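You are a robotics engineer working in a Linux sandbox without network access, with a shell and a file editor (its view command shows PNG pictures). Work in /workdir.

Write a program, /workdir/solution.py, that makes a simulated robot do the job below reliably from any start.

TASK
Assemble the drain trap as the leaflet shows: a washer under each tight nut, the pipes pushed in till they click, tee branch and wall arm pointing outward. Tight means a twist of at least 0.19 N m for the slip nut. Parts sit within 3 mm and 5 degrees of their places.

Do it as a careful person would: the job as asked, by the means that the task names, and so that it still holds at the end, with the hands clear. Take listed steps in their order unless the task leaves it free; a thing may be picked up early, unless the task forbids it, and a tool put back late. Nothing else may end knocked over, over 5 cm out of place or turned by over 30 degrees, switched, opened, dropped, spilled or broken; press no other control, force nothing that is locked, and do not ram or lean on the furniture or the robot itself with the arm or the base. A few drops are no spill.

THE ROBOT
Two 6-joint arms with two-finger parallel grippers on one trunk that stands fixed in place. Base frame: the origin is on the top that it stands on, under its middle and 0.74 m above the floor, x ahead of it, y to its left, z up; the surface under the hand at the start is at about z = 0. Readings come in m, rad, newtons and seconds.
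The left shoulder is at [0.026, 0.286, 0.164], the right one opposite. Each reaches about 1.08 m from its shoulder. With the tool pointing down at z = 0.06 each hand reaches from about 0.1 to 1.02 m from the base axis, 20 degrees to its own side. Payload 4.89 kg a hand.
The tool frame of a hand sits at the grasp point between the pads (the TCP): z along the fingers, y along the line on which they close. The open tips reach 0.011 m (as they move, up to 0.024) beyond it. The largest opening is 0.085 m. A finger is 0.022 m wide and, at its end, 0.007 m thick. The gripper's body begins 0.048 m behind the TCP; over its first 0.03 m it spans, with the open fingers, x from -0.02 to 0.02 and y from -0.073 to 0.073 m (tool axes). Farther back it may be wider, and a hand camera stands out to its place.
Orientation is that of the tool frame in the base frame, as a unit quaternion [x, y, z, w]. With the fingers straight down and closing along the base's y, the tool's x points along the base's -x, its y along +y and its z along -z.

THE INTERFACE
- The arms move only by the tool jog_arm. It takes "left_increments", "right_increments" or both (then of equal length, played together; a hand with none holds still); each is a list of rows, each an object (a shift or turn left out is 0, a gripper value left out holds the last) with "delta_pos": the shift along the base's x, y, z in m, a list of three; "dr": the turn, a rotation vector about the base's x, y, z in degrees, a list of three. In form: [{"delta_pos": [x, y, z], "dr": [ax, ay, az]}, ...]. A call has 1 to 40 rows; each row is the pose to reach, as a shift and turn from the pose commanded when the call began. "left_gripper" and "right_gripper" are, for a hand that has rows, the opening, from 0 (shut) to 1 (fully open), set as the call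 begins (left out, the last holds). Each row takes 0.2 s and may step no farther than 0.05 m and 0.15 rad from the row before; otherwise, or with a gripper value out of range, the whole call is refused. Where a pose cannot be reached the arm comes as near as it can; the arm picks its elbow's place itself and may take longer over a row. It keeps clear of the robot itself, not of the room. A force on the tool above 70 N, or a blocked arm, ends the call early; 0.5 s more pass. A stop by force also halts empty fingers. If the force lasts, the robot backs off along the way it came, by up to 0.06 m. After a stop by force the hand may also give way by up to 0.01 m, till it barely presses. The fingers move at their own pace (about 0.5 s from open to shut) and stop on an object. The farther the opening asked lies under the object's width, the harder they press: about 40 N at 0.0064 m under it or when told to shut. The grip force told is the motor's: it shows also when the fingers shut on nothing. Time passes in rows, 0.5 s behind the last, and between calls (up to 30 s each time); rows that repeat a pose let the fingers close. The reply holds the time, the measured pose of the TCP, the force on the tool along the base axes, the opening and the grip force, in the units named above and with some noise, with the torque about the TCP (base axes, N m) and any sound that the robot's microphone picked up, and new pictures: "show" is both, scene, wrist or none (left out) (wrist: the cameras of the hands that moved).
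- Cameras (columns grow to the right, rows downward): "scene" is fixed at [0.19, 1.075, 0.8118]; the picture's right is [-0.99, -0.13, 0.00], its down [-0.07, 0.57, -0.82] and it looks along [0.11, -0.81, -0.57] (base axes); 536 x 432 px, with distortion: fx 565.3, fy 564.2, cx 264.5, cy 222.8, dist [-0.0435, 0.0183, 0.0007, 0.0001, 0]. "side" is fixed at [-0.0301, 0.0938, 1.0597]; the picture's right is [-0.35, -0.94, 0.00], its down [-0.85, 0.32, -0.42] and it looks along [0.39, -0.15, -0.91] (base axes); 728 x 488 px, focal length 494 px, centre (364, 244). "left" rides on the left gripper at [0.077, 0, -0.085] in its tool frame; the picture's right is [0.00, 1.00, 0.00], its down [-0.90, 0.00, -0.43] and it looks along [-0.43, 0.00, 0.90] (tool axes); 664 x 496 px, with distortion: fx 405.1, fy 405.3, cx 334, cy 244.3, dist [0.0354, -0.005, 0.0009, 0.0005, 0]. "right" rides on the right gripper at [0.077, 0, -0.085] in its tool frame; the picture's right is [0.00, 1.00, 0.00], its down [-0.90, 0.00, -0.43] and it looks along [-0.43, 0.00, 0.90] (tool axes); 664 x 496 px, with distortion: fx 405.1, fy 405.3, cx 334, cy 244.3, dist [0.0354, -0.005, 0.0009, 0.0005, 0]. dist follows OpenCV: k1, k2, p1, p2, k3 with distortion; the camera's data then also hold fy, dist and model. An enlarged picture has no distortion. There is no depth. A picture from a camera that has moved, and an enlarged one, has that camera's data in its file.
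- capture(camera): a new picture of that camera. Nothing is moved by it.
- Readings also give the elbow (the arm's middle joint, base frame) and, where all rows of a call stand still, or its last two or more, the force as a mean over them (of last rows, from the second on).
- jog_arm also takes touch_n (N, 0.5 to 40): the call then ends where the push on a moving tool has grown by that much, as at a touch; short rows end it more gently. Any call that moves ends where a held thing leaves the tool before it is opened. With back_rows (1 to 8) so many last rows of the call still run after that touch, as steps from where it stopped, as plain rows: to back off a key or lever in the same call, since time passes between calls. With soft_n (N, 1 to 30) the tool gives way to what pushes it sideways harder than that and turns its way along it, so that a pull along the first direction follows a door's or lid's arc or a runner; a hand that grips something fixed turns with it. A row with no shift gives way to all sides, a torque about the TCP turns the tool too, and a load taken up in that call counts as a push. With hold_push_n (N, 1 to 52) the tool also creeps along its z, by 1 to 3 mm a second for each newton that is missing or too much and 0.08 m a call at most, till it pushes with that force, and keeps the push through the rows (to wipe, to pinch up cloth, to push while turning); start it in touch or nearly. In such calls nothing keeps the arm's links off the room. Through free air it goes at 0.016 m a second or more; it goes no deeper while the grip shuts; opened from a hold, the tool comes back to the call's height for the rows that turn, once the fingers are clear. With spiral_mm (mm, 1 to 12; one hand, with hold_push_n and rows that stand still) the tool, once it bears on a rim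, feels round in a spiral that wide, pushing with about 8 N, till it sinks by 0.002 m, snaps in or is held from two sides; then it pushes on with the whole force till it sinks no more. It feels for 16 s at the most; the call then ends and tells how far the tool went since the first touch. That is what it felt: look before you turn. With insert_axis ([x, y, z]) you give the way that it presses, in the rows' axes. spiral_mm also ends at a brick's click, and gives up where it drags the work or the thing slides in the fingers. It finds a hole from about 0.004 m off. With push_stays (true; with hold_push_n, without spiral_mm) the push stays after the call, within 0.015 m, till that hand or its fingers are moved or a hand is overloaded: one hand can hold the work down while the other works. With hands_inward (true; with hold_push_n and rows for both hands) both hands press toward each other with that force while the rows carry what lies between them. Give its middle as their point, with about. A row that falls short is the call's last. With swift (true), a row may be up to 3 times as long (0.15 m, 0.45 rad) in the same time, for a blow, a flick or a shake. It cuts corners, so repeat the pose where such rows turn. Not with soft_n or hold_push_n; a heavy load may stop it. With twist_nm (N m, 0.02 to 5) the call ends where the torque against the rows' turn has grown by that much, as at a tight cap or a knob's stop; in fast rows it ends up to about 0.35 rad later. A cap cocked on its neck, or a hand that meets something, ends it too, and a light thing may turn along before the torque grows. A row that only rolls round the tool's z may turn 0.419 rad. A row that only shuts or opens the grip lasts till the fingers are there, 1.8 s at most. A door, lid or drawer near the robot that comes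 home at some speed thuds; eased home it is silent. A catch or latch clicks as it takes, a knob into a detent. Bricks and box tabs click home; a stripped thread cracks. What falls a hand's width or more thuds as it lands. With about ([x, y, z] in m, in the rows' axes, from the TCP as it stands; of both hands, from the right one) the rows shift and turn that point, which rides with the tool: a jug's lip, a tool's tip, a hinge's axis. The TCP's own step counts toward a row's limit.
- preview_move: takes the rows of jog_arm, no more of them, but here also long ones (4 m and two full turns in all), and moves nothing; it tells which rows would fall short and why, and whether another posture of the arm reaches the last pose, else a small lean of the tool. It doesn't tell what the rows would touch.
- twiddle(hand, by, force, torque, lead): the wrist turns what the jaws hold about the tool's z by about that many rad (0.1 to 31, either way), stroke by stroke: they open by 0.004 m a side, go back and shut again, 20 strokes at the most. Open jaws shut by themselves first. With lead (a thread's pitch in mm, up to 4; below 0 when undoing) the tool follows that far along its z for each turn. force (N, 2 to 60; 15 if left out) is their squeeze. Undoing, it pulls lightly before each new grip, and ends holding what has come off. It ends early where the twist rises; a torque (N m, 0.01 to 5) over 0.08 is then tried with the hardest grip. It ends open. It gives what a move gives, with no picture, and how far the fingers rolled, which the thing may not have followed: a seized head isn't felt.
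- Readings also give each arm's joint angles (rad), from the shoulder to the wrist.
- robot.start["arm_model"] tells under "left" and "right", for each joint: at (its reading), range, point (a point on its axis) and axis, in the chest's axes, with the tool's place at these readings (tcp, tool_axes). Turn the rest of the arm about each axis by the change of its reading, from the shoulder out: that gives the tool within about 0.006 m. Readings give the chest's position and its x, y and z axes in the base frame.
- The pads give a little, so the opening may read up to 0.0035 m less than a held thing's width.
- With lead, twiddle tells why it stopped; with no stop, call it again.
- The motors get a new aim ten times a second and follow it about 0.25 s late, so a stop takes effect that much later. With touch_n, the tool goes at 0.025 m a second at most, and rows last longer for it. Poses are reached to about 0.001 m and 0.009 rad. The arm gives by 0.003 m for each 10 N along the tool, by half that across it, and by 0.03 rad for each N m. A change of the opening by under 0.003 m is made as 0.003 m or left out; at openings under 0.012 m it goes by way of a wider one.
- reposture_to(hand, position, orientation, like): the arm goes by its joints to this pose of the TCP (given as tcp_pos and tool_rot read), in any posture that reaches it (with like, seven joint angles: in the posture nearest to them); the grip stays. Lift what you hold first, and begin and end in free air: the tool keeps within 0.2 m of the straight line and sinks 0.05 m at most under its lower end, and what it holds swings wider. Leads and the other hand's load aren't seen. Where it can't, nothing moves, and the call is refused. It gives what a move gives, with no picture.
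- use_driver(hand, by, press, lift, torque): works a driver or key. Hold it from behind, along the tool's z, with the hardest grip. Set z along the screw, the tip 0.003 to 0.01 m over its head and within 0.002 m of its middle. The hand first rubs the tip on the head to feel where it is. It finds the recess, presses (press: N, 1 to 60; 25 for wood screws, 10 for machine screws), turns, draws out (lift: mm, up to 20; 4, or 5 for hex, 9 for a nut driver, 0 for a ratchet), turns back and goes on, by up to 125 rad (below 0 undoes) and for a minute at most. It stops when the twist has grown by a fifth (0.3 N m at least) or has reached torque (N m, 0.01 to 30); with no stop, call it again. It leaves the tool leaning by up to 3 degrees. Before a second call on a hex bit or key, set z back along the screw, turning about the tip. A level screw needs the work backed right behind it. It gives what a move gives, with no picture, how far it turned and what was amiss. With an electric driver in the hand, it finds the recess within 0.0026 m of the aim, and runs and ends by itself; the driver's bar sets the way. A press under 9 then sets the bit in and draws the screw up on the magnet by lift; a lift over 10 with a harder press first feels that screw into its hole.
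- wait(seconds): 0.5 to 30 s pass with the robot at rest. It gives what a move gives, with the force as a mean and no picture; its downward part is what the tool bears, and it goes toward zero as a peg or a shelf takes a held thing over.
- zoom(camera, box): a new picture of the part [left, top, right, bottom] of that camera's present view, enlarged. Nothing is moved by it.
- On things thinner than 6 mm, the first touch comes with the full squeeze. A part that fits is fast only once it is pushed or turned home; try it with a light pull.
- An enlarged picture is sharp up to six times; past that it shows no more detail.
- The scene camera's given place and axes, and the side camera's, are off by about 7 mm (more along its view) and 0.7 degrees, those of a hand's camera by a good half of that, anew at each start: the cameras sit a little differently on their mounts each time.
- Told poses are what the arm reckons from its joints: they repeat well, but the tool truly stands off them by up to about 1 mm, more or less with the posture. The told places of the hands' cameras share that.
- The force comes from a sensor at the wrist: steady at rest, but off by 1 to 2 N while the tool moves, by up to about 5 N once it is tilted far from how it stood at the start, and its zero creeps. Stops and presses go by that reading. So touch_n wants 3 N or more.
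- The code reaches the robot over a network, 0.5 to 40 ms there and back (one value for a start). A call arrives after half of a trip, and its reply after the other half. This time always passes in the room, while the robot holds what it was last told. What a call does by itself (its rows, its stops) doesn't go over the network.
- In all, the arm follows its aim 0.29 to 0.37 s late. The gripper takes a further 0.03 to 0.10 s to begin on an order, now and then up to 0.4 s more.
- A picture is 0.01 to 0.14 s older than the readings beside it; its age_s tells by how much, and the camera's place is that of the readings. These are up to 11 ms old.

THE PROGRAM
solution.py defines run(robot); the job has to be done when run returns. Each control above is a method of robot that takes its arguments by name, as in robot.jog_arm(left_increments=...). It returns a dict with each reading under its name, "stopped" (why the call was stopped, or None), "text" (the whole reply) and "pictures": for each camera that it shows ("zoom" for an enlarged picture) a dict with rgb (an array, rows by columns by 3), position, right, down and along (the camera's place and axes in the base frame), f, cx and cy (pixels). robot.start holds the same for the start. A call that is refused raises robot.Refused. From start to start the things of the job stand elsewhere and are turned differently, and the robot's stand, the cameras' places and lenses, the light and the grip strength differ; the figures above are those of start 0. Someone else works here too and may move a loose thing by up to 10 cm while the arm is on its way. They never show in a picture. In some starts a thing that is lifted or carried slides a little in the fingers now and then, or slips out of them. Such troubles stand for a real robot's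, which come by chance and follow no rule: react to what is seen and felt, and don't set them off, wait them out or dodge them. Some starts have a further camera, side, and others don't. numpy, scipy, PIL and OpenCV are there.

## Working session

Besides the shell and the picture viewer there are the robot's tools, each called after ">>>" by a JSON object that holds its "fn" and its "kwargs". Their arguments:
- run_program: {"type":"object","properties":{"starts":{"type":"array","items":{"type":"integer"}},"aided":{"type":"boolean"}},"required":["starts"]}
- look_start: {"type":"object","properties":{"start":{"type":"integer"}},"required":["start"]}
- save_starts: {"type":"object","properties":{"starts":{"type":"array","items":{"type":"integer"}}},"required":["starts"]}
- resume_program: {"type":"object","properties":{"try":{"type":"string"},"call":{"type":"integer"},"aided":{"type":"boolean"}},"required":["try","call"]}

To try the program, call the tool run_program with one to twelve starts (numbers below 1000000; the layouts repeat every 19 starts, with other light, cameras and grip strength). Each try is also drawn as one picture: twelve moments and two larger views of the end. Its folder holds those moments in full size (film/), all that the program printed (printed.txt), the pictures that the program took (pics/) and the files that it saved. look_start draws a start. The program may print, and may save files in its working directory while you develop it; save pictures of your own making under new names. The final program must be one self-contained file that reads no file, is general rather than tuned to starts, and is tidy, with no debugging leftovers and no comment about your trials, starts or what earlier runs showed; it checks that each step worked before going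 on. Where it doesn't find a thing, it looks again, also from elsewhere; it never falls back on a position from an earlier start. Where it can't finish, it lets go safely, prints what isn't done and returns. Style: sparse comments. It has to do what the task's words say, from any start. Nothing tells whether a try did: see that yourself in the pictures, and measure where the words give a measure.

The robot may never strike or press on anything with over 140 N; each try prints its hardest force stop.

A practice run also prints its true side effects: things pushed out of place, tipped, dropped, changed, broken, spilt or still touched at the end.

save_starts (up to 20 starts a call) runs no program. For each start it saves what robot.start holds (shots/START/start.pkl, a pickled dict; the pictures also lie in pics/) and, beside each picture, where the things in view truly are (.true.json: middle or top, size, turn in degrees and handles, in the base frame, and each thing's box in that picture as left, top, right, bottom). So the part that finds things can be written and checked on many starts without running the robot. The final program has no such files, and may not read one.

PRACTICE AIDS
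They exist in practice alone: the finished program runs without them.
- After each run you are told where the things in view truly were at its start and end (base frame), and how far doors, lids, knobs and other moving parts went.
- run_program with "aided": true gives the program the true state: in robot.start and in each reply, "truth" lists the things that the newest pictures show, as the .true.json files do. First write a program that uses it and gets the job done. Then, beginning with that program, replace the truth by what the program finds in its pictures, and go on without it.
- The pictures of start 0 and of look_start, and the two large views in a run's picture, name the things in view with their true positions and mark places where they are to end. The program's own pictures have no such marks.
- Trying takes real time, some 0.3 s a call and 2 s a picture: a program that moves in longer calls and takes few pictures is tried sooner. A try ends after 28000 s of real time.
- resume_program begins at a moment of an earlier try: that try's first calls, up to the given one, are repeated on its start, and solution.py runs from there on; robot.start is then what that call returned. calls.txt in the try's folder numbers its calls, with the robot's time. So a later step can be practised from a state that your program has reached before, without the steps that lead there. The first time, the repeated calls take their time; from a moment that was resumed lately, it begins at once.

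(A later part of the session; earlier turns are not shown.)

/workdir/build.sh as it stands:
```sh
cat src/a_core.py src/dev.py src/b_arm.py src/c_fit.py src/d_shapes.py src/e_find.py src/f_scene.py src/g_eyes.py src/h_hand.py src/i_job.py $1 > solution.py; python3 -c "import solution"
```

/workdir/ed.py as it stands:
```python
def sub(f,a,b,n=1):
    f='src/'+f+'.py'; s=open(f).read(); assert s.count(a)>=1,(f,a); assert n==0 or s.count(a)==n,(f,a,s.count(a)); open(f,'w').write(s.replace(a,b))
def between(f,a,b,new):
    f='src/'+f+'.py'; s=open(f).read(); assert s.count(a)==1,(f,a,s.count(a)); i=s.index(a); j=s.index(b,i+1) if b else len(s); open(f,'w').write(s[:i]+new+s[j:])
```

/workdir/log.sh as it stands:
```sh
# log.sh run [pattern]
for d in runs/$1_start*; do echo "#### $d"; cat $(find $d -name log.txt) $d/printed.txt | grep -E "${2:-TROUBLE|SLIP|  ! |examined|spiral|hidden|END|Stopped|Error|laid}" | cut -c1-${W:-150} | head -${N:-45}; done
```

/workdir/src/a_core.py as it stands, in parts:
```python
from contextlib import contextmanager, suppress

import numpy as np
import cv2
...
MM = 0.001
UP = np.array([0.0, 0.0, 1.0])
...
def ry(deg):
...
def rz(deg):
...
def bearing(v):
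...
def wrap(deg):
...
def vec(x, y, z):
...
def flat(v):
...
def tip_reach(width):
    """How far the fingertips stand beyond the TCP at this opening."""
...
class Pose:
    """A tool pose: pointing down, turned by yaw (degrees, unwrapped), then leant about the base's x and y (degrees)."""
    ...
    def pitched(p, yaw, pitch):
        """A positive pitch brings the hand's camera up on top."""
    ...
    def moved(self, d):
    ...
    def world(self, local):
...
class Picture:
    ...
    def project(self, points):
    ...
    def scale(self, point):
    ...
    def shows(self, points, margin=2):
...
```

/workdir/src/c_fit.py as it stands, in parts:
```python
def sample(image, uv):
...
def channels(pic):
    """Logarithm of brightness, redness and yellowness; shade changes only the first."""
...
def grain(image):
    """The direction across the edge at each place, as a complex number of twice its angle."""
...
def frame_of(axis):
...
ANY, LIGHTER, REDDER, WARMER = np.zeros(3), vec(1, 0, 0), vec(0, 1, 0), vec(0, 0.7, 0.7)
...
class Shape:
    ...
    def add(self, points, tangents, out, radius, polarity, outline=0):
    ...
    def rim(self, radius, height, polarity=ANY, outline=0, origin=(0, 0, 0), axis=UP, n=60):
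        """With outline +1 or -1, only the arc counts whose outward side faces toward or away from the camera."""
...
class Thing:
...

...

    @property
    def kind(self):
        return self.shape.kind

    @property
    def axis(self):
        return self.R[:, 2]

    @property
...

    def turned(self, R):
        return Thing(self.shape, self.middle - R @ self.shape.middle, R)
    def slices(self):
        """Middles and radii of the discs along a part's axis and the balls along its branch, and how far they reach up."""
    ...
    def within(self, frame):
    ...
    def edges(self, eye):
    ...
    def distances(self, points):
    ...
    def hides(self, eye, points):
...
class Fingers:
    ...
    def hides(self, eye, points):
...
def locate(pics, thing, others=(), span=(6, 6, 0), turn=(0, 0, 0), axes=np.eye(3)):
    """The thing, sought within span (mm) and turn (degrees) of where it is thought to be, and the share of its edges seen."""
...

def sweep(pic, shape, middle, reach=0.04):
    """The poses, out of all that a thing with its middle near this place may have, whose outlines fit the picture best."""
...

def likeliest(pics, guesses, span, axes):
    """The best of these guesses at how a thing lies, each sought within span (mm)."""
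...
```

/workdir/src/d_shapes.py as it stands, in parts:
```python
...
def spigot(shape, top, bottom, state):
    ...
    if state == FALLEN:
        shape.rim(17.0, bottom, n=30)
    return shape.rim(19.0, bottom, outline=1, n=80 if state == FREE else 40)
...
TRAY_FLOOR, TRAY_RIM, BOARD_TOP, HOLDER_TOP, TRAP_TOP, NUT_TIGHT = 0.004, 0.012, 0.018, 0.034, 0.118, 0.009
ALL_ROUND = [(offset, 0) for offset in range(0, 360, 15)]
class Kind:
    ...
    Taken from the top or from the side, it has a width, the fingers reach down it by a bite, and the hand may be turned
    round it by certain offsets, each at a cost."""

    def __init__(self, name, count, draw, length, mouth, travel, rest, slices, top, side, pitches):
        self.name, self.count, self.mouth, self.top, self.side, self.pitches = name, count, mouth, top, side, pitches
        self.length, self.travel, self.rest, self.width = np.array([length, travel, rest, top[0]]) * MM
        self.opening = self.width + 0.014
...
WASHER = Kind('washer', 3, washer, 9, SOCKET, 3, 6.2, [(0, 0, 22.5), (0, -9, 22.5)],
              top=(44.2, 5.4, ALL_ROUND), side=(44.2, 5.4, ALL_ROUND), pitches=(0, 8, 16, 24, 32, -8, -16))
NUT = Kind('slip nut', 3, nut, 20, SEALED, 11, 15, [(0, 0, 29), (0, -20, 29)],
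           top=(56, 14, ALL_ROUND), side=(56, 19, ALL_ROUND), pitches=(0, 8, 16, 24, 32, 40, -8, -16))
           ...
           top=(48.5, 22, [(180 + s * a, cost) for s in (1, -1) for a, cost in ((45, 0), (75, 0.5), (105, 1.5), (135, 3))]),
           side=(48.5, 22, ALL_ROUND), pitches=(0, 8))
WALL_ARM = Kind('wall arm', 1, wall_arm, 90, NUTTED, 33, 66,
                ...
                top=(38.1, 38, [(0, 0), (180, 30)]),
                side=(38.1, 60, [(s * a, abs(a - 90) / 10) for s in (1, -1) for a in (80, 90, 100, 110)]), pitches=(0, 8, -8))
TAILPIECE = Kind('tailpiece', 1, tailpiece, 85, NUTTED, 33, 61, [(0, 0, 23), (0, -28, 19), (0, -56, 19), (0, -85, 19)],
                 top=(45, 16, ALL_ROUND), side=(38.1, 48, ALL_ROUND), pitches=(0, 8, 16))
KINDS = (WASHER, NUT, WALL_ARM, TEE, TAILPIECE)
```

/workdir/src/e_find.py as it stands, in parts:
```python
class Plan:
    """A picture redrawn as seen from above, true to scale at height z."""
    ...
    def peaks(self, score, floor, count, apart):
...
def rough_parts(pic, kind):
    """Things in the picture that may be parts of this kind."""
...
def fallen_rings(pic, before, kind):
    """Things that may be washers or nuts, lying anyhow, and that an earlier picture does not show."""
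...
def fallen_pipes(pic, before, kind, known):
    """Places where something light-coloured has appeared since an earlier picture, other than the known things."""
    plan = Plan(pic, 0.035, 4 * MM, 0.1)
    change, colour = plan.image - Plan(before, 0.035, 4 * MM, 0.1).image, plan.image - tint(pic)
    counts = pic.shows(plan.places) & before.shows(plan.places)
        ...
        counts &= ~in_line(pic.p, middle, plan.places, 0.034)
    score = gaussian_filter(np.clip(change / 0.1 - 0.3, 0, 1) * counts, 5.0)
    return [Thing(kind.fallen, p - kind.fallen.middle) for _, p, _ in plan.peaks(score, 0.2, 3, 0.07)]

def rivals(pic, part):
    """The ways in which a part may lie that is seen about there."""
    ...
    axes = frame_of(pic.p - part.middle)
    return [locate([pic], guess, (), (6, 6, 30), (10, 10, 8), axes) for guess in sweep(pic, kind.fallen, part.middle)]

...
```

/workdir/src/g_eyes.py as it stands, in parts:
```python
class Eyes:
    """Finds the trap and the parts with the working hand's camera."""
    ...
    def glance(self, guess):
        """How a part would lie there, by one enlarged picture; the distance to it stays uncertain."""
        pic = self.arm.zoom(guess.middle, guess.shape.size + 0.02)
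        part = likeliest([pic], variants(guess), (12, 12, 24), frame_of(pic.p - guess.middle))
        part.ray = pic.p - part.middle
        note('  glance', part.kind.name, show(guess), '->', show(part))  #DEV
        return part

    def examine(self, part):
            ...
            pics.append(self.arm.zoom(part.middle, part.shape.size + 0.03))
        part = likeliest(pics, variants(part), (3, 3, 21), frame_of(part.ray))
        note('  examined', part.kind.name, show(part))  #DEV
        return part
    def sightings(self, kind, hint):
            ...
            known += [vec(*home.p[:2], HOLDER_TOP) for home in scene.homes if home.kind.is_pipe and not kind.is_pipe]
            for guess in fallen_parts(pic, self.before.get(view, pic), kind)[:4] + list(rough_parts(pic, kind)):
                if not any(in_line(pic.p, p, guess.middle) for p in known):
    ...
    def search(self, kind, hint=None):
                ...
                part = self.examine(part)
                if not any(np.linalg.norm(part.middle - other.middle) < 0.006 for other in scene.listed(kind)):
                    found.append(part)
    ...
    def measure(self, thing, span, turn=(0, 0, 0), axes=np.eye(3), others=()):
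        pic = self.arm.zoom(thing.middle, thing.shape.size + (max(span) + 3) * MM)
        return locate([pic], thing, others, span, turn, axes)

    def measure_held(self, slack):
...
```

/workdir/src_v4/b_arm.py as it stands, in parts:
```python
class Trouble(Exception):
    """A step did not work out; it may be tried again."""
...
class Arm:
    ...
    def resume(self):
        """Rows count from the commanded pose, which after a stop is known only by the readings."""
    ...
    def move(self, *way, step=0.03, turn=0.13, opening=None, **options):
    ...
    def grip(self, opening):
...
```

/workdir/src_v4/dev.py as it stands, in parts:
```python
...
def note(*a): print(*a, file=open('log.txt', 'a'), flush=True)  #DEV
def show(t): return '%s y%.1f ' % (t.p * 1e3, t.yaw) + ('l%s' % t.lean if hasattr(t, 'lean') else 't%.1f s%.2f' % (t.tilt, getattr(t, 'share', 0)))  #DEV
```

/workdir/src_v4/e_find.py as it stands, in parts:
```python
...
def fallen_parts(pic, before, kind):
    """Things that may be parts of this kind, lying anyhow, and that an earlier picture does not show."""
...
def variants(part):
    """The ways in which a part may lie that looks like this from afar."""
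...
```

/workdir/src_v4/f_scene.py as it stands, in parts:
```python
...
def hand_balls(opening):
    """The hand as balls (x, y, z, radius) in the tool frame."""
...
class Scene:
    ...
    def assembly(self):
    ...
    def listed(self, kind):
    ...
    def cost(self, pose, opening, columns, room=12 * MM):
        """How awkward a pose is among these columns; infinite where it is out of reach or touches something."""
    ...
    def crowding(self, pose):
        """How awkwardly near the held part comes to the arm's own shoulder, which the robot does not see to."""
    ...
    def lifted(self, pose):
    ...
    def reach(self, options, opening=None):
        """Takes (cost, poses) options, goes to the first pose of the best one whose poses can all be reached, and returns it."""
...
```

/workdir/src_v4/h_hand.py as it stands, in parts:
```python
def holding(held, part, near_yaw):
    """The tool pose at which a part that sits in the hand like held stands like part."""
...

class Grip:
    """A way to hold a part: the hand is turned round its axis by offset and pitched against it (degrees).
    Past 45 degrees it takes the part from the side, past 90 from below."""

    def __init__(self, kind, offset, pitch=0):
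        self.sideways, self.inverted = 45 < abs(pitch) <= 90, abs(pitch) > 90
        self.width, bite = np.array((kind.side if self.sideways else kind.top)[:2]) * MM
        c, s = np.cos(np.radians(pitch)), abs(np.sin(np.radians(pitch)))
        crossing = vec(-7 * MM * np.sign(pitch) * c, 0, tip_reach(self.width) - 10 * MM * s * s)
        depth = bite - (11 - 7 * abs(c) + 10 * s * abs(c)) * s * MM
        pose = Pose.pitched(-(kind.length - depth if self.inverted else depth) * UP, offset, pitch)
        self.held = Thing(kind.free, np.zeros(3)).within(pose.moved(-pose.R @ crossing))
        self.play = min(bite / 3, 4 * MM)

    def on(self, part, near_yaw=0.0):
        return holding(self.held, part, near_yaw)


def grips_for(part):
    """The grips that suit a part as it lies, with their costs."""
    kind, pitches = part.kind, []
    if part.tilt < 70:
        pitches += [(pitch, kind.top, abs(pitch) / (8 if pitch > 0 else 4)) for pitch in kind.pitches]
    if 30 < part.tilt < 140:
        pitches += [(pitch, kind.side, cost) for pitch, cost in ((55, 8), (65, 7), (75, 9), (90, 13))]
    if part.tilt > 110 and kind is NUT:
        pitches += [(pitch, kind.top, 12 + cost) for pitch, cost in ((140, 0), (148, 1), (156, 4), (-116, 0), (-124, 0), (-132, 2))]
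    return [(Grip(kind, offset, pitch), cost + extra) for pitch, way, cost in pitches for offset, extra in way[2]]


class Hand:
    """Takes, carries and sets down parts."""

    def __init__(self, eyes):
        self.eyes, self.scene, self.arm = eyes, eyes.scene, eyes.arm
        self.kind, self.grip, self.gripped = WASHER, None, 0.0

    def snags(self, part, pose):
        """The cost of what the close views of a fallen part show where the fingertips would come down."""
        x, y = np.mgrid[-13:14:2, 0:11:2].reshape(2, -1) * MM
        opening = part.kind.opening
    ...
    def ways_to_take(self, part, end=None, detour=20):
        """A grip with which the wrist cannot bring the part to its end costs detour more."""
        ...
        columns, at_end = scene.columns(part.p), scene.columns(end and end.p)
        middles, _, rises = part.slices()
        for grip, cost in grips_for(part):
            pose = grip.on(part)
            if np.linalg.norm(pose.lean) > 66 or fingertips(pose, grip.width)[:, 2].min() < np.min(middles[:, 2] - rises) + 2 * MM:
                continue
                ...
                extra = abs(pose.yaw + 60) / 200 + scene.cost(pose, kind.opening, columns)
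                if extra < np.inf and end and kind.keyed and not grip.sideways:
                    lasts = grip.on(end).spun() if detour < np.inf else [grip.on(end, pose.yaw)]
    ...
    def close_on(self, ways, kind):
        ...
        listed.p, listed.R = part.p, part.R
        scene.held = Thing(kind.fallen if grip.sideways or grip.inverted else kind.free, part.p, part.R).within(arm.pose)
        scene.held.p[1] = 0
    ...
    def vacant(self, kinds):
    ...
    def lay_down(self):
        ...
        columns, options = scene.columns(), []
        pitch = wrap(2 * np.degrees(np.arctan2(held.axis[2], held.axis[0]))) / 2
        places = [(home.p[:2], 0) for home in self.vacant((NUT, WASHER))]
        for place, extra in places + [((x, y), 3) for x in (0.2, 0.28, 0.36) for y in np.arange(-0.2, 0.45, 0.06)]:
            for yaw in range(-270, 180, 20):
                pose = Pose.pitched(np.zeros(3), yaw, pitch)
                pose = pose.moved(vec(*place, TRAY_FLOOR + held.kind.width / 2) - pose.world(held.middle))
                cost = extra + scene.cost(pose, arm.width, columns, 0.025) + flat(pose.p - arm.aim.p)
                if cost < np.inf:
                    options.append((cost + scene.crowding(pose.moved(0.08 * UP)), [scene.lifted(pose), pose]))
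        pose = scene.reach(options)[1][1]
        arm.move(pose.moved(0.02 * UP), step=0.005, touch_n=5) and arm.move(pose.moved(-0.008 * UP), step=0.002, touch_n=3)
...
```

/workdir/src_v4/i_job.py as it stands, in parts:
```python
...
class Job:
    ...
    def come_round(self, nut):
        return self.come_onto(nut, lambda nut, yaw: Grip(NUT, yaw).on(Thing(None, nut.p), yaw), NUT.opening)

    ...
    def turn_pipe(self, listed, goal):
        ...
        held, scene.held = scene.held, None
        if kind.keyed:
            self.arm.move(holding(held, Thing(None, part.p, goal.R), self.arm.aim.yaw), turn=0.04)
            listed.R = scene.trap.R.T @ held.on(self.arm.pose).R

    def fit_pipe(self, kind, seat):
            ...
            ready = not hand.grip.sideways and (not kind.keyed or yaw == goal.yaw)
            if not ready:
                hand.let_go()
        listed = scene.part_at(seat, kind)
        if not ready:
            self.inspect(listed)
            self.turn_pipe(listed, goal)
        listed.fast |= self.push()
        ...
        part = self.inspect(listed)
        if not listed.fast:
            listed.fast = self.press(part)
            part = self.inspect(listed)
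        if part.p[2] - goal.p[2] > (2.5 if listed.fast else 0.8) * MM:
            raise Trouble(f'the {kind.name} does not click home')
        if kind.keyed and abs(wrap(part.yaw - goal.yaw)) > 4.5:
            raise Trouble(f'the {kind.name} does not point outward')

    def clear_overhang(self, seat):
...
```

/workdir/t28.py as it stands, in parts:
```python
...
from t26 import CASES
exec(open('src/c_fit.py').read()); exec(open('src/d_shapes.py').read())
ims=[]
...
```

View /workdir/m1.png

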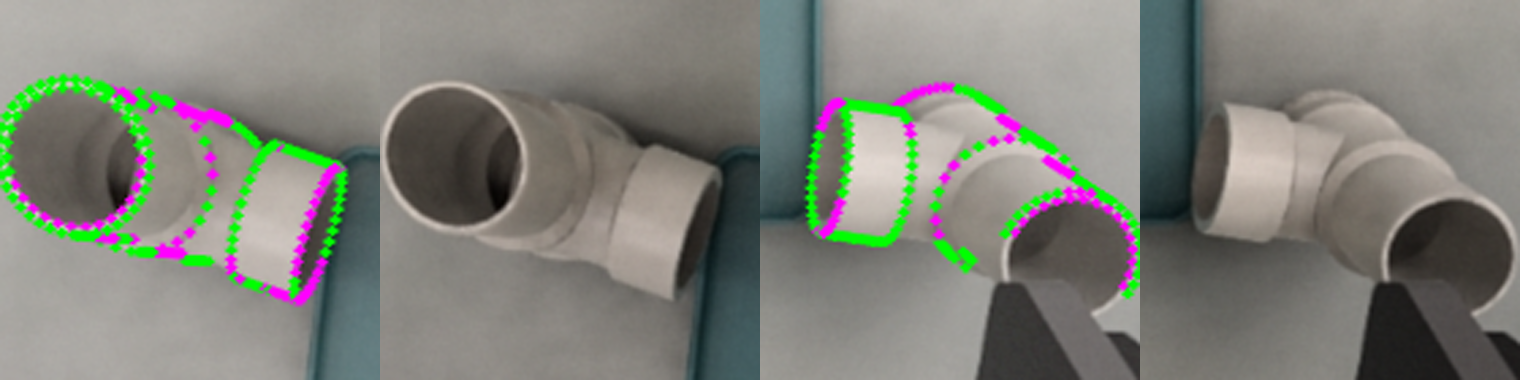

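```bash
cd /workdir && python3 - <<'E'
from ed import *
sub('d_shapes','shape.rim(17.0, bottom, n=30)','shape.rim(16.8, bottom, LIGHTER, n=30)')
sub('c_fit','''    def turned(self, R):''','''    @property
    def bottom(self):
        middles, _, rises = self.slices()
        return float(np.min(middles[:, 2] - rises))

    def turned(self, R):''')
between('c_fit','def sweep(','def likeliest','''def sweep(pic, guess, reach=0.045):
    """The poses, out of all that a part may have that rests about there, whose outlines fit the picture best."""
    shape, middle = guess.shape, guess.middle
    F, far, cell = frame_of(pic.p - middle), np.linalg.norm(pic.p - middle), shape.size / 32
    k = int(reach / cell)
    places = middle + np.moveaxis(np.mgrid[-k - 40:k + 41, -k - 40:k + 41], 0, -1) * cell @ F[:, :2].T
    image = sample(cv2.GaussianBlur(channels(pic), (0, 0), 0.4 * cell * pic.scale(middle)), pic.project(places))
    across = grain(image) * pic.shows(places)
    maps = np.array([gaussian_filter((across * np.exp(-2j * np.pi * d / 16)).real, 1.0) for d in range(16)], np.float32)
    windows = sliding_window_view(maps, (2 * k + 1, 2 * k + 1), (1, 2))
    spins, found = np.array([rz(spin) for spin in range(0, 360, 6)]), []
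    for tilt in range(0, 181, 15):
        for roll in np.linspace(0, 360, int(24 * np.sin(np.radians(tilt))) * shape.kind.keyed + 1, endpoint=False):
            thing = Thing(shape, -shape.middle).turned(ry(tilt) @ rz(roll))
            points, tangents, _ = thing.edges(far * UP)
            use = np.flatnonzero(~thing.hides(far * UP, points))[::2]
            nearer = (guess.bottom - middle[2] - np.min(F[2] @ spins @ points.T, 1)) / F[2, 2]
            points, tangents = (np.moveaxis(spins @ v[use].T, 1, 0) for v in (points, tangents))
            i, j = np.clip(np.round(points[:2] * far / (far - points[2] - nearer[:, None]) / cell).astype(int) + 40, 0, 80)
            d = np.round(np.arctan2(tangents[1], tangents[0]) * 16 / np.pi + 8).astype(int) % 16
            weight = np.hypot(*tangents[:2, 0]).astype(np.float32)
            scores = np.einsum('spij,p->sij', windows[d, i, j], weight / (weight.sum() + 10))
            for s in np.argsort(-scores.max((1, 2)))[:2]:
                shift = (np.array(np.unravel_index(scores[s].argmax(), scores.shape[1:])) - k) * cell * (1 - nearer[s] / far)
                found.append((scores[s].max(), thing.on(Thing(None, middle + F @ [*shift, nearer[s]], F @ spins[s]))))
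    return [thing for _, thing in sorted(found, key=lambda pair: -pair[0])[:14]]


''')
sub('e_find','sweep(pic, kind.fallen, part.middle)','sweep(pic, part)')
sub('e_find','''counts, 5.0)
    return [Thing(kind.fallen, p - kind.fallen.middle) for _, p, _ in plan.peaks(score, 0.2, 3, 0.07)]''','''counts, 0.4 * kind.fallen.size / plan.cell)
    lying = ry(90) @ rz(90)
    return [Thing(kind.fallen, p - kind.fallen.middle).turned(lying) for _, p, _ in plan.peaks(score, 0.12, 3, 0.06)]''')
sub('e_find','Plan(pic, 0.035, 4 * MM, 0.1)','Plan(pic, 0.028, 4 * MM, 0.1)')
sub('e_find','Plan(before, 0.035, 4 * MM, 0.1)','Plan(before, 0.028, 4 * MM, 0.1)')
sub('g_eyes','likeliest([pic], variants(guess),','likeliest([pic], rivals(pic, guess),')
sub('g_eyes','guess.shape.size + 0.02)','guess.shape.size + 0.02 + 0.02 * guess.kind.is_pipe)')
sub('g_eyes','''        part.ray = pic.p - part.middle
''','''        part.ray = pic.p - part.middle
        part.share -= 0.2 * (part.bottom < -0.025)
''')
sub('g_eyes','''        part = likeliest(pics, variants(part), (3, 3, 21), frame_of(part.ray))
''','''        ray = pics[0].p - part.middle if part.kind.is_pipe else part.ray
        part = likeliest(pics, rivals(pics[0], part) + [part], (3, 3, 21), frame_of(ray))
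''')
sub('g_eyes','''            for guess in fallen_parts(pic, self.before.get(view, pic), kind)[:4] + list(rough_parts(pic, kind)):''','''            before = self.before.get(view, pic)
            fallen = fallen_pipes(pic, before, kind, scene.assembly()) if kind.is_pipe else fallen_rings(pic, before, kind)
            for guess in fallen + list(rough_parts(pic, kind)):''')
sub('g_eyes','''                if not any(np.linalg.norm(part.middle - other.middle) < 0.006 for other in scene.listed(kind)):''','''                if part.bottom > -0.008 and all(np.linalg.norm(part.middle - other.middle) > 0.006 for other in scene.listed(kind)):''')
sub('g_eyes','''        return locate([pic], thing, others, span, turn, axes)
''','''        found = locate([pic], thing, others, span, turn, axes)
        if turn[2] > 2 and found.share < 0.8:
            turned = [locate([pic], Thing(thing.shape, thing.p, thing.R @ rz(a)), others, span, turn, axes) for a in range(-28, 29, 8)]
            return max([found] + [other for other in turned if other.share > found.share + 0.04], key=lambda other: other.share)
        return found
''')

between('h_hand','class Grip:','class Hand:','''class Grip:
    """How a part sits in the hand. A makeshift grip only serves to lay the part down anew."""

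    def __init__(self, held, width, play, sideways, makeshift):
        self.held, self.width, self.play, self.sideways, self.makeshift = held, width, play, sideways, makeshift

    def on(self, part, near_yaw=0.0):
        return holding(self.held, part, near_yaw)


def grip_round(kind, offset, pitch=0):
    """The hand is turned round the part's axis by offset and pitched against it (degrees).
    Past 45 degrees it takes the part from the side, past 90 from below."""
    sideways, inverted = 45 < abs(pitch) <= 90, abs(pitch) > 90
    width, bite = np.array((kind.side if sideways else kind.top)[:2]) * MM
    c, s = np.cos(np.radians(pitch)), abs(np.sin(np.radians(pitch)))
    crossing = vec(-7 * MM * np.sign(pitch) * c, 0, tip_reach(width) - 10 * MM * s * s)
    depth = bite - (11 - 7 * abs(c) + 10 * s * abs(c)) * s * MM
    pose = Pose.pitched(-(kind.length - depth if inverted else depth) * UP, offset, pitch)
    held = Thing(kind.free, np.zeros(3)).within(pose.moved(-pose.R @ crossing))
    return Grip(held, width, min(bite / 3, 4 * MM), sideways, inverted)


def laying(held):
    """The hand's pitch for laying the held part down: a pipe as flat as may be, a ring on its edge; and how high it then lies."""
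    def height(pitch):
        part = held.on(Pose.pitched(np.zeros(3), 0, pitch))
        return (part.middle[2] - part.bottom if part.kind.is_pipe else 0.03 * abs(part.axis[2])) + 2e-5 * abs(pitch)

    pitch = min(range(-66, 67, 2), key=height)
    return pitch, height(pitch)


def makeshift_grips(part):
    """Grips across any straight stretch of a pipe that keep the hand clear of the rest of it, with their costs."""
    for x, z, slope, width in part.kind.stretches:
        along, width = part.R @ ry(slope)[:, 2], width * MM
        balls = np.vstack([hand_balls(width + 2 * MM), hand_balls(part.kind.opening)])
        for yaw in bearing(along) + np.arange(0, 360, 180 if flat(along) > 0.15 else 30):
            for pitch in (-36, -18, 0, 18, 36):
                pose = Pose.pitched(part.world(vec(x, 0, z) * MM), yaw, pitch)
                pose = pose.moved((10 * MM - tip_reach(width)) * pose.R[:, 2])
                way = pose.world(balls[:, :3]) + np.arange(0, 0.1, 0.015)[:, None, None] * UP
                if np.all(part.distances(way) > balls[:, 3]):
                    held = part.within(pose)
                    yield Grip(held, width, 4 * MM, False, True), 18 + 200 * laying(held)[1] + 60 * flat(pose.p - part.middle)


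def grips_for(part):
    """The grips that suit a part as it lies, with their costs."""
    kind, pitches = part.kind, []
    if part.tilt < 70:
        pitches += [(pitch, kind.top, abs(pitch) / (8 if pitch > 0 else 4)) for pitch in kind.pitches]
    if 30 < part.tilt < 140:
        pitches += [(pitch, kind.side, cost) for pitch, cost in ((55, 8), (65, 7), (75, 9), (90, 13))]
    if part.tilt > 110 and kind is NUT:
        pitches += [(pitch, kind.top, 12 + cost) for pitch, cost in ((140, 0), (148, 1), (156, 4), (-116, 0), (-124, 0), (-132, 2))]
    grips = [(grip_round(kind, offset, pitch), cost + extra) for pitch, way, cost in pitches for offset, extra in way[2]]
    return grips + list(makeshift_grips(part) if part.shape is kind.fallen else [])


''')
sub('h_hand','''        middles, _, rises = part.slices()
        for grip, cost''','''        for grip, cost''')
sub('h_hand','np.min(middles[:, 2] - rises) + 2 * MM','part.bottom + 2 * MM')
sub('h_hand','kind.keyed and not grip.sideways:','kind.keyed and not (grip.sideways or grip.makeshift):')
sub('h_hand','grip.inverted','grip.makeshift',0)
sub('h_hand','''        pitch = wrap(2 * np.degrees(np.arctan2(held.axis[2], held.axis[0]))) / 2
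''','''        pitch = laying(held)[0]
''')
sub('h_hand','''                pose = pose.moved(vec(*place, TRAY_FLOOR + held.kind.width / 2) - pose.world(held.middle))
''','''                pose = pose.moved(vec(*place, TRAY_FLOOR) - vec(*held.on(pose).middle[:2], held.on(pose).bottom))
''')
sub('i_job','Grip(NUT, yaw).on','grip_round(NUT, yaw).on')
sub('d_shapes','''    round it by certain offsets, each at a cost."""

    def __init__(self, name, count, draw, length, mouth, travel, rest, slices, top, side, pitches):
        self.name, self.count, self.mouth, self.top, self.side, self.pitches = name, count, mouth, top, side, pitches
''','''    round it by certain offsets, each at a cost. A pipe has straight stretches (x, z, slope, width) to be lifted by."""

    def __init__(self, name, count, draw, length, mouth, travel, rest, slices, top, side, pitches, stretches=()):
        self.name, self.count, self.mouth = name, count, mouth
        self.top, self.side, self.pitches, self.stretches = top, side, pitches, stretches
''')
sub('d_shapes','side=(48.5, 22, ALL_ROUND), pitches=(0, 8))','side=(48.5, 22, ALL_ROUND), pitches=(0, 8),\n           stretches=[(0, -13, 0, 50), (0, -46, 0, 45.1), (0, -84, 0, 38.1), (0, -97, 0, 38.1), (42, -46.5, 90, 43)])')
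sub('d_shapes','pitches=(0, 8, -8))','pitches=(0, 8, -8),\n                stretches=[(0, -77, 0, 38.1), (0, -48, 0, 38.1), (10, -10, 45, 38.1)] + [(x, 0, 90, 38.1) for x in (48, 73, 98, 122)])')
sub('d_shapes','pitches=(0, 8, 16))','pitches=(0, 8, 16),\n                 stretches=[(0, z, 0, 38.1) for z in (-22, -47, -72)])')

sub('i_job','''        if kind.keyed:
            self.arm.move(holding(held, Thing(None, part.p, goal.R), self.arm.aim.yaw), turn=0.04)
            listed.R = scene.trap.R.T @ held.on(self.arm.pose).R
''','''        for _ in range(3 * kind.keyed):
            self.arm.move(holding(held, Thing(None, part.p, goal.R), self.arm.aim.yaw), turn=0.04)
            seen = self.eyes.measure(held.on(self.arm.pose), (2, 2, 1), (0, 0, 3))
            note(' turned', show(seen), 'goal %.1f' % goal.yaw)  #DEV
            if seen.share > 0.45:
                held = Thing(held.shape, part.p, seen.R).within(self.arm.pose)
            listed.R = scene.trap.R.T @ held.on(self.arm.pose).R
            if abs(wrap(listed.on(scene.trap).yaw - goal.yaw)) < 1.5:
                break
''')
sub('i_job','''        if not ready:
            self.inspect(listed)
            self.turn_pipe(listed, goal)
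        listed.fast |= self.push()
        hand.let_go()
''','''        if not listed.fast:
            if not ready:
                self.inspect(listed)
                self.turn_pipe(listed, goal)
            listed.fast = self.push()
            hand.let_go()
''')
sub('i_job','''        if not listed.fast:
            listed.fast = self.press(part)
''','''        if not listed.fast and kind.keyed and abs(wrap(part.yaw - goal.yaw)) > 3 and part.p[2] - goal.p[2] > 0.8 * MM:
            raise Trouble(f'the {kind.name} has turned in its socket')
        if not listed.fast or part.p[2] - goal.p[2] > 2.5 * MM:
            listed.fast |= self.press(part)
''')
sub('i_job','''        if kind.keyed and abs(wrap(part.yaw - goal.yaw)) > 4.5:
            raise Trouble(f'the {kind.name} does not point outward')
''','''        if kind.keyed and abs(wrap(part.yaw - goal.yaw)) > 5:
            print(f'Not done: the {kind.name} is fast in its socket but does not point straight outward.')
''')
E
sed -i 's/^exec(open(.src\/c_fit.*$//' t28.py; bash build.sh; python3 t28.py | cut -c1-110
```

```text
start3 952_left.png 0.002 [(162, -31), (98, -19), (318, -55)]
start3 955_left.png 0.001 [(290, -427), (382, -331), (310, -363)]
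    3.6 s 1.00 [ 303.65 -383.18   50.87] [-0.38 -0.62  0.69] 0:21/21 1:21/21 2:30/30 3:30/30 4:31/31 5:22/22 6
    3.7 s 1.00 [ 303.65 -383.18   50.83] [-0.38 -0.62  0.69] 0:21/21 1:21/21 2:30/30 3:30/30 4:31/31 5:22/22 6
start3 976_left.png 0.001 [(394, 236)]
start3 987_left.png 0.000 [(390, 236)]
start3 991_left.png 0.000 [(302, -435), (366, -343), (302, -371)]
    3.6 s 1.00 [ 303.22 -384.28   47.41] [-0.38 -0.61  0.7 ] 0:21/21 1:21/21 2:30/30 3:30/30 4:32/32 5:22/22 6
    3.5 s 1.00 [ 303.2  -384.28   47.46] [-0.38 -0.61  0.7 ] 0:21/21 1:21/21 2:30/30 3:30/30 4:32/32 5:22/22 6
start3 996_left.png 0.001 [(202, -31), (266, -39), (138, -19)]
start6 832_left.png 0.001 [(370, -143), (434, -151), (306, -139)]
    3.6 s 0.97 [ 368.98 -139.82   38.02] [0.52 0.03 0.85] 0:21/21 1:21/21 2:30/30 3:30/30 4:28/33 5:22/22 6:22
    3.7 s 0.63 [ 397.26 -141.99   61.04] [0.94 0.2  0.29] 0:21/21 1:8/21 2:30/30 3:30/30 4:13/16 5:3/22 6:9/22
    3.6 s 0.57 [ 317.88 -120.27  110.09] [-0.03  0.37  0.93] 0:13/18 1:7/21 2:3/30 3:30/30 4:13/33 5:22/22 8:1
start6 835_left.png 0.001 [(366, -151), (162, -19), (302, -143)]
    3.6 s 0.91 [ 369.29 -140.64   39.79] [0.51 0.02 0.86] 0:11/21 1:21/21 2:26/27 3:13/13 5:22/22 6:22/22 8:17
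    3.5 s 0.53 [ 306.76 -195.26   58.31] [ 0.26 -0.13  0.96] 0:6/21 1:15/15 2:2/30 3:25/30 4:24/60 6:22/22 8:2
start6 845_left.png 0.001 []
start6 849_left.png 0.001 []
start6 853_left.png 0.000 [(210, -31), (314, -139), (250, -171)]
    3.4 s 0.67 [ 268.24 -194.13   52.48] [ 1.   -0.04  0.03] 0:18/18 1:5/19 3:30/30 4:5/5 5:4/22 6:22/22 8:7/1
start6 856_left.png 0.001 [(214, -179), (210, -115), (278, -155)]
start4 593_left.png 0.001 [(162, -103), (74, -115), (10, -127)]
start4 597_left.png 0.001 [(182, -35)]
start4 600_left.png 0.001 [(334, 360), (270, 356), (398, 336)]
    4.8 s 0.48 [317.53 365.63  60.28] [ 0.06  0.01 -1.  ] 0:0/11 1:0/10 3:16/18 4:6/10 5:8/19 6:16/16 7:16/16 
    4.8 s 0.42 [317.16 367.03  39.34] [ 0.22 -0.06  0.97] 0:6/60 1:0/10 2:0/10 3:6/8 5:2/5 6:16/16 7:14/16 8:1
start4 604_left.png 0.002 [(326, 364), (390, 336), (358, 200)]
    4.6 s 0.73 [316.24 364.72  59.79] [ 0.    0.01 -1.  ] 0:10/16 2:10/10 3:6/6 4:10/18 5:14/18 6:16/16 7:16/1
start4 607_left.png 0.001 [(198, -43), (134, -47), (262, -23)]
start4 610_left.png 0.001 [(206, -111), (114, -111), (362, 296)]
```

```bash
cd /workdir && python3 - <<'E'
from ed import *
sub('e_find','''    lying = ry(90) @ rz(90)
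''','''    score *= score >= cv2.dilate(score, np.ones((5, 5)))
    lying = ry(90) @ rz(90)
''')
E
cat > x5.py <<'E'


_jog, _init, _search, _fetch = Arm.jog, Job.__init__, Eyes.search, Job.fetch
PLAN, DONE = {}, set()
NAMES = dict(zip(KINDS, ('slip washer', 'slip nut', 'wall arm', 'baffle tee', 'tailpiece')))
def _job_init(self, robot):
    _init(self, robot); self.arm.job = self
    self.rng = np.random.default_rng(int(robot.start['pictures']['left']['rgb'].sum()) + SEED)
def _plan(self, kind, seat):
    key = (kind, tuple(seat.p))
    if key not in DONE:
        DONE.add(key); PLAN.clear()
        if self.rng.random() < ODDS[KINDS.index(kind)]: PLAN[kind] = int(self.rng.uniform(6, 55))
    _fetch(self, kind, seat)
def _slip(self, poses, opening=None, **options):
    job = getattr(self, 'job', None); held = job and job.scene.held
    if held and held.kind in PLAN and not options:
        n = PLAN[held.kind]
        if n < len(poses):
            del PLAN[held.kind]
            if n: _jog(self, poses[:n])
            _jog(self, poses[n:n + 3], held.kind.opening + 0.01)
            _jog(self, [self.aim] * 2, held.kind.width - 0.012 - 0.007 * (held.kind is TAILPIECE))
            self.stopped = 'slipped'; self.resume(); note('SLIP', held.kind.name, show(self.pose))
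            return
        PLAN[held.kind] -= len(poses)
    _jog(self, poses, opening, **options)
def _told(self, kind, hint=None):
    t0 = time.time(); _search(self, kind, hint)
    seen = set()
    for camera in ('left', 'scene'):
        truth = self.arm.robot.capture(camera=camera).get('truth') or []
        seen |= {tuple(np.round(np.array(t['centre']) * 1e3).astype(int).tolist()) for t in truth if t['name'] == NAMES[kind] and 'centre' in t}
    mine = [p.middle * 1e3 for p in self.scene.listed(kind)]
    note('TRUTH', kind.name, '%d/%d' % (len(mine), kind.count), 'real %.0f' % (time.time() - t0),
         [(s, int(min([np.linalg.norm(m - s) for m in mine] + [999]))) for s in seen if min([np.linalg.norm(m - s) for m in mine] + [999]) > 4])
Job.__init__, Arm.jog, Eyes.search, Job.fetch = _job_init, _slip, _told, _plan
SEED, ODDS = 2, (1, 1, 1, 1, 1)
E
bash build.sh x5.py && python3 - <<'E'
from t21 import *
import time
j=job(5); upto(j,S.WALL_ARM)
for kind,R in ((S.WALL_ARM,rz(30)@ry(90)@rz(90)),(S.WALL_ARM,ry(35)),(S.TEE,ry(180)),(S.TEE,ry(90)@rz(90)),(S.TEE,ry(100)),(S.TAILPIECE,ry(180)),(S.TAILPIECE,ry(90))):
    t=S.Thing(kind.fallen,[.25,.15,0],R); t.p[2]-=t.bottom
    j.hand.snags=lambda *a:0
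    t0=time.time(); w=sorted(j.hand.ways_to_take(t,j.end_of(kind,B)),key=lambda w:w[0])
    print(kind.name,round(t.tilt),len(w),'%.1fs'%(time.time()-t0),[(round(x[0]+40),x[3].makeshift,S.laying(x[3].held)[0]) for x in w[:2]+[x for x in w if x[3].makeshift][:3]])
E
```

```text
wall arm 90 27 0.2s [(13, False, 2), (15, False, 0), (26, True, 18), (26, True, -2), (26, True, 2)]
wall arm 35 19 0.2s [(25, True, -4), (26, True, 4), (25, True, -4), (26, True, 4), (26, True, -22)]
tee 180 65 0.4s [(26, True, 66), (26, True, 66), (26, True, 66), (26, True, 66), (27, True, -66)]
tee 90 23 0.1s [(15, False, -12), (16, False, 4), (25, True, -4), (25, True, 14), (25, True, 4)]
tee 100 38 0.1s [(14, False, 36), (17, False, 36), (27, True, -46), (27, True, -64), (27, True, 46)]
tailpiece 180 39 0.3s [(25, True, 66), (25, True, 66), (25, True, 66), (25, True, 66), (25, True, 66)]
tailpiece 90 17 0.1s [(17, False, 2), (24, True, -2), (24, True, -2), (25, True, 16), (25, True, 2)]
```

```bash
cd /workdir && python3 - <<'E'
from ed import *
between('h_hand','def laying(','def makeshift_grips','''def layings(held):
    """The hand's best pitches for laying the held part down, a pipe flat and a ring on its edge, each after its cost."""
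    def cost(pitch):
        part = held.on(Pose.pitched(np.zeros(3), 0, pitch))
        return (300 * (part.middle[2] - part.bottom) if part.kind.is_pipe else 25 * abs(part.axis[2])) + abs(pitch) / 60

    best = min(range(-60, 61, 2), key=cost)
    return [(cost(pitch), pitch) for pitch in best * np.array([1, 0.8, 0.6])[:1 + 2 * (abs(best) > 30)]]


''')
sub('h_hand','18 + 200 * laying(held)[1] + 60','16 + layings(held)[0][0] + 60')
between('h_hand','''        pitch = laying(held)[0]''','''        pose = scene.reach(options)[1][1]''','''        places = [(home.p[:2], 0) for home in self.vacant((NUT, WASHER))]
        places += [((x, y), 3) for x in (0.2, 0.28, 0.36) for y in np.arange(-0.2, 0.45, 0.06)]
        for (first, pitch), (place, second), yaw in product(layings(held), places, range(-270, 180, 20)):
            pose = Pose.pitched(np.zeros(3), yaw, pitch)
            pose = pose.moved(vec(*place, TRAY_FLOOR) - vec(*held.on(pose).middle[:2], held.on(pose).bottom))
            cost = first + second + scene.cost(pose, arm.width, columns, 0.025) + flat(pose.p - arm.aim.p)
            if cost < np.inf:
                options.append((cost + scene.crowding(pose.moved(0.08 * UP)), [scene.lifted(pose), pose]))
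''')
sub('a_core','from contextlib import contextmanager, suppress\n','from contextlib import contextmanager, suppress\nfrom itertools import product\n')
E
bash build.sh x5.py; sed -i 's/TROUBLE|SLIP|/TROUBLE|SLIP|TRUTH|/' log.sh
```

```text
(no output)
```

>>> {"fn": "run_program", "kwargs": {"starts": [3,8], "aided": true}}

```text
start 3: the program ran to its end; ended at 363 s after 252 calls; force stops 0; side effects: none; picture: runs/028_start3/film.png
truly, at the start (base frame, m): clamped trap bend middle [0.264, -0.029, 0.059], turned -13.0 degrees; slip washer middle [0.231, 0.33, 0.009], turned -90.0 degrees; slip washer middle [0.231, 0.258, 0.009], turned -90.0 degrees; slip washer middle [0.23, 0.186, 0.009], turned -90.0 degrees; slip nut middle [0.244, -0.223, 0.014], turned -101.0 degrees; slip nut middle [0.229, -0.301, 0.014], turned -101.0 degrees; baffle tee middle [0.324, 0.291, 0.059], turned -90.0 degrees; wall arm middle [0.323, -0.307, 0.059], turned -101.0 degrees; slip nut middle [0.213, -0.378, 0.014], turned -101.0 degrees; tailpiece middle [0.323, 0.187, 0.047], turned -90.0 degrees; blue work t-shirt middle [0.527, 0.099, 0.04], its own corners (two of the hem, then the upper outer ends) [[0.41, 0.109, 0.002], [0.538, 0.117, 0.002], [0.426, -0.005, 0.002], [0.454, 0.169, 0.001]], the middle of its top edge [0.661, 0.075, 0.005], 13% lying open; drain trap leaflet middle [0.539, -0.289, 0.133], turned -93.0 degrees; slip washer tray middle [0.279, 0.257, 0.015], turned -90.0 degrees; folded work t-shirt middle [0.529, -0.671, 0.037], turned -89.0 degrees; folded work t-shirt middle [0.546, -0.666, 0.017], turned -91.0 degrees; slip nut tray middle [0.272, -0.309, 0.038], turned -101.0 degrees
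truly, at the end (base frame, m): clamped trap bend middle [0.264, -0.029, 0.059], turned -13.0 degrees; slip washer middle [0.231, 0.33, 0.009], turned -90.0 degrees; slip washer middle [0.231, 0.258, 0.009], turned -90.0 degrees; slip washer middle [0.219, -0.019, 0.12], turned -130.0 degrees; slip nut middle [0.246, -0.227, 0.033], turned 82.0 degrees; slip nut middle [0.229, -0.301, 0.014], turned -101.0 degrees; baffle tee middle [0.324, 0.291, 0.059], turned -90.0 degrees; wall arm middle [0.323, -0.307, 0.059], turned -101.0 degrees; slip nut middle [0.213, -0.378, 0.014], turned -101.0 degrees; tailpiece middle [0.323, 0.187, 0.047], turned -90.0 degrees; slip nut tray middle [0.272, -0.309, 0.038], turned -101.0 degrees; drain trap leaflet middle [0.539, -0.289, 0.133], turned -93.0 degrees; grinding chamber leaflet middle [0.629, -0.115, 0.813], turned -90.0 degrees
Stopped because the arm was stopped on its way. Not done: nut on A, washer on B, nut on B, tee, room for the wall arm, wall arm, washer on the tee, nut on the tee, tailpiece.
The hand is not back at its resting place because the arm was stopped on its way.

start 8: the program ran to its end; ended at 1172 s after 619 calls; force stops 1, the hardest at 70 N; side effects: none; picture: runs/028_start8/film.png
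truly, at the start (base frame, m): clamped trap bend middle [0.218, -0.031, 0.059], turned -140.0 degrees; slip washer middle [0.217, 0.327, 0.009], turned -81.0 degrees; slip washer middle [0.229, 0.255, 0.009], turned -81.0 degrees; slip washer middle [0.241, 0.184, 0.009], turned -81.0 degrees; slip nut middle [0.259, -0.239, 0.014], turned -94.0 degrees; slip nut middle [0.253, -0.317, 0.014], turned -94.0 degrees; baffle tee middle [0.315, 0.304, 0.059], turned -81.0 degrees; wall arm middle [0.348, -0.312, 0.059], turned -94.0 degrees; slip nut middle [0.247, -0.396, 0.014], turned -94.0 degrees; tailpiece middle [0.332, 0.202, 0.047], turned -81.0 degrees; drain trap leaflet middle [0.542, -0.262, 0.133], turned -92.0 degrees; blue work t-shirt middle [0.527, 0.098, 0.04], its own corners (two of the hem, then the upper outer ends) [[0.41, 0.108, 0.002], [0.538, 0.117, 0.002], [0.426, -0.006, 0.002], [0.454, 0.169, 0.001]], the middle of its top edge [0.661, 0.074, 0.005], 13% lying open; slip nut tray middle [0.297, -0.321, 0.038], turned -94.0 degrees
truly, at the end (base frame, m): clamped trap bend middle [0.217, -0.029, 0.059], turned -140.0 degrees; slip washer middle [0.251, 0.0, 0.206], turned -96.0 degrees; slip washer middle [0.182, -0.059, 0.12], turned -18.0 degrees; slip washer middle [0.252, 0.001, 0.12], turned -109.0 degrees; slip nut middle [0.252, 0.001, 0.117], turned -89.0 degrees; slip nut middle [0.252, 0.001, 0.203], turned -89.0 degrees; baffle tee middle [0.262, 0.009, 0.149], turned -139.0 degrees; wall arm middle [0.137, -0.096, 0.149], turned -140.0 degrees; slip nut middle [0.182, -0.059, 0.117], turned -89.0 degrees; tailpiece middle [0.282, -0.051, 0.063], turned -97.0 degrees; slip washer tray middle [0.277, 0.263, 0.015], turned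 -81.0 degrees; blue work t-shirt middle [0.527, 0.098, 0.04], its own corners (two of the hem, then the upper outer ends) [[0.41, 0.108, 0.002], [0.538, 0.117, 0.002], [0.426, -0.006, 0.002], [0.454, 0.169, 0.001]], the middle of its top edge [0.661, 0.074, 0.005], 13% lying open; grinding chamber leaflet middle [0.629, -0.115, 0.813], turned -90.0 degrees
Stopped because the place is out of reach. Not done: tailpiece.
```

```bash
cd /workdir; ls runs/028_start3; N=70 W=190 bash log.sh 028
```

```text
calls.txt
film
film.png
log.txt
pics
printed.txt
solution.py
#### runs/028_start3
SLIP washer [219.2 -18.5 149.6] y-59.9 l[1.4 0.9]
TROUBLE t135 the arm was stopped on its way
  examined washer [219.6 -18.3 125.9] y0.1 t4.9 s0.69
TRUTH washer 3/3 real 9 []
SLIP slip nut [248.9 -69.3 172. ] y-60.1 l[ 0.1 -0.2]
TROUBLE t202 the arm was stopped on its way
  examined slip nut [217.2 -22.7  92.7] y-120.0 t10.2 s0.38
  examined slip nut [ 229.1 -153.3    6.8] y-120.0 t166.8 s0.57
TRUTH slip nut 3/3 real 80 []
 laid [ 226.9 -220.3   36.3] y-189.7 l[-10.  -57.3] [ 254.8 -225.1   32. ] y-99.7 t89.9 s0.00 stopped in row 13 (left hand): the force on the tool changed by as much as was asked; the comman
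TROUBLE t327 the slip nut is not to be found
TROUBLE t331 the arm was stopped on its way
TROUBLE t334 the arm was stopped on its way
TROUBLE t337 the arm was stopped on its way
TROUBLE t341 the arm was stopped on its way
TROUBLE t344 the arm was stopped on its way
TROUBLE t347 the arm was stopped on its way
TROUBLE t350 the arm was stopped on its way
TROUBLE t354 the arm was stopped on its way
TROUBLE t357 the arm was stopped on its way
TROUBLE t360 the arm was stopped on its way
END 9 t363 real 268
Stopped because the arm was stopped on its way. Not done: nut on A, washer on B, nut on B, tee, room for the wall arm, wall arm, washer on the tee, nut on the tee, tailpiece.
#### runs/028_start8
SLIP washer [180.5 -57.4 148.9] y-50.2 l[7.3 5.6]
TROUBLE t265 the arm was stopped on its way
  examined washer [182.2 -59.8 124.9] y0.0 t3.4 s0.57
TRUTH washer 3/3 real 11 []
SLIP tee [280.1 102.  254.8] y-67.4 l[-0.2 -0.1]
TROUBLE t439 the arm was stopped on its way
  examined tee [185.2 135.8  39.6] y116.0 t80.5 s0.57
TRUTH tee 1/1 real 48 []
TROUBLE t545 the trap is not where it was
TROUBLE t569 the trap is not where it was
 laid [ 292.5 -179.3   46.8] y-130.2 l[-35.4  29.7] [ 284.4 -189.7   43.4] y-45.4 t74.4 s0.00 None
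  examined tee [ 291.5 -182.1   38.9] y-40.4 t81.6 s0.49
  examined tee [ 291.  -182.1   40.2] y-40.1 t81.7 s0.62
TRUTH tee 1/1 real 101 []
  ! t771 snap |  [251.9   0.4 204.6] y-94.5 l[-0.1 -0.1]
  ! t858 None | stopped in row 3 (left hand): the force on the tool passed its limit at 70 N (the readings are from after the stop); the commanded [180.7 -63.7 219.1] y-69.9 l[-0.5 -0.3]
TROUBLE t864 the wall arm does not click home
  ! t894 snap |  [182.  -59.6 170.3] y-139.9 l[-0.1 -0.1]
SLIP washer [217.6 327.4 143.3] y-29.6 l[ 7.8 13.9]
TROUBLE t921 the arm was stopped on its way
  examined washer [219.  327.9  14.8] y-0.0 t2.0 s0.67
TRUTH washer 3/3 real 22 []
  ! t1112 thud |  [281.7 -51.6 326.3] y-60.4 l[ 0.  -0.4]
SLIP tailpiece [281.7 -51.6 326.2] y-60.4 l[ 0.  -0.4]
TROUBLE t1113 the arm was stopped on its way
  examined tailpiece [252.6   3.3 256.3] y-155.9 t4.2 s0.38
  examined tailpiece [281.9 -51.2 104.7] y8.0 t0.9 s0.98
TRUTH tailpiece 1/1 real 31 [((282, -51, 63), 18)]
TROUBLE t1153 the place is out of reach
TROUBLE t1155 the place is out of reach
TROUBLE t1156 the place is out of reach
TROUBLE t1157 the place is out of reach
TROUBLE t1159 the place is out of reach
TROUBLE t1160 the place is out of reach
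TROUBLE t1161 the place is out of reach
TROUBLE t1163 the place is out of reach
TROUBLE t1164 the place is out of reach
TROUBLE t1165 the place is out of reach
TROUBLE t1166 the place is out of reach
END 1 t1172 real 816
Stopped because the place is out of reach. Not done: tailpiece.
```

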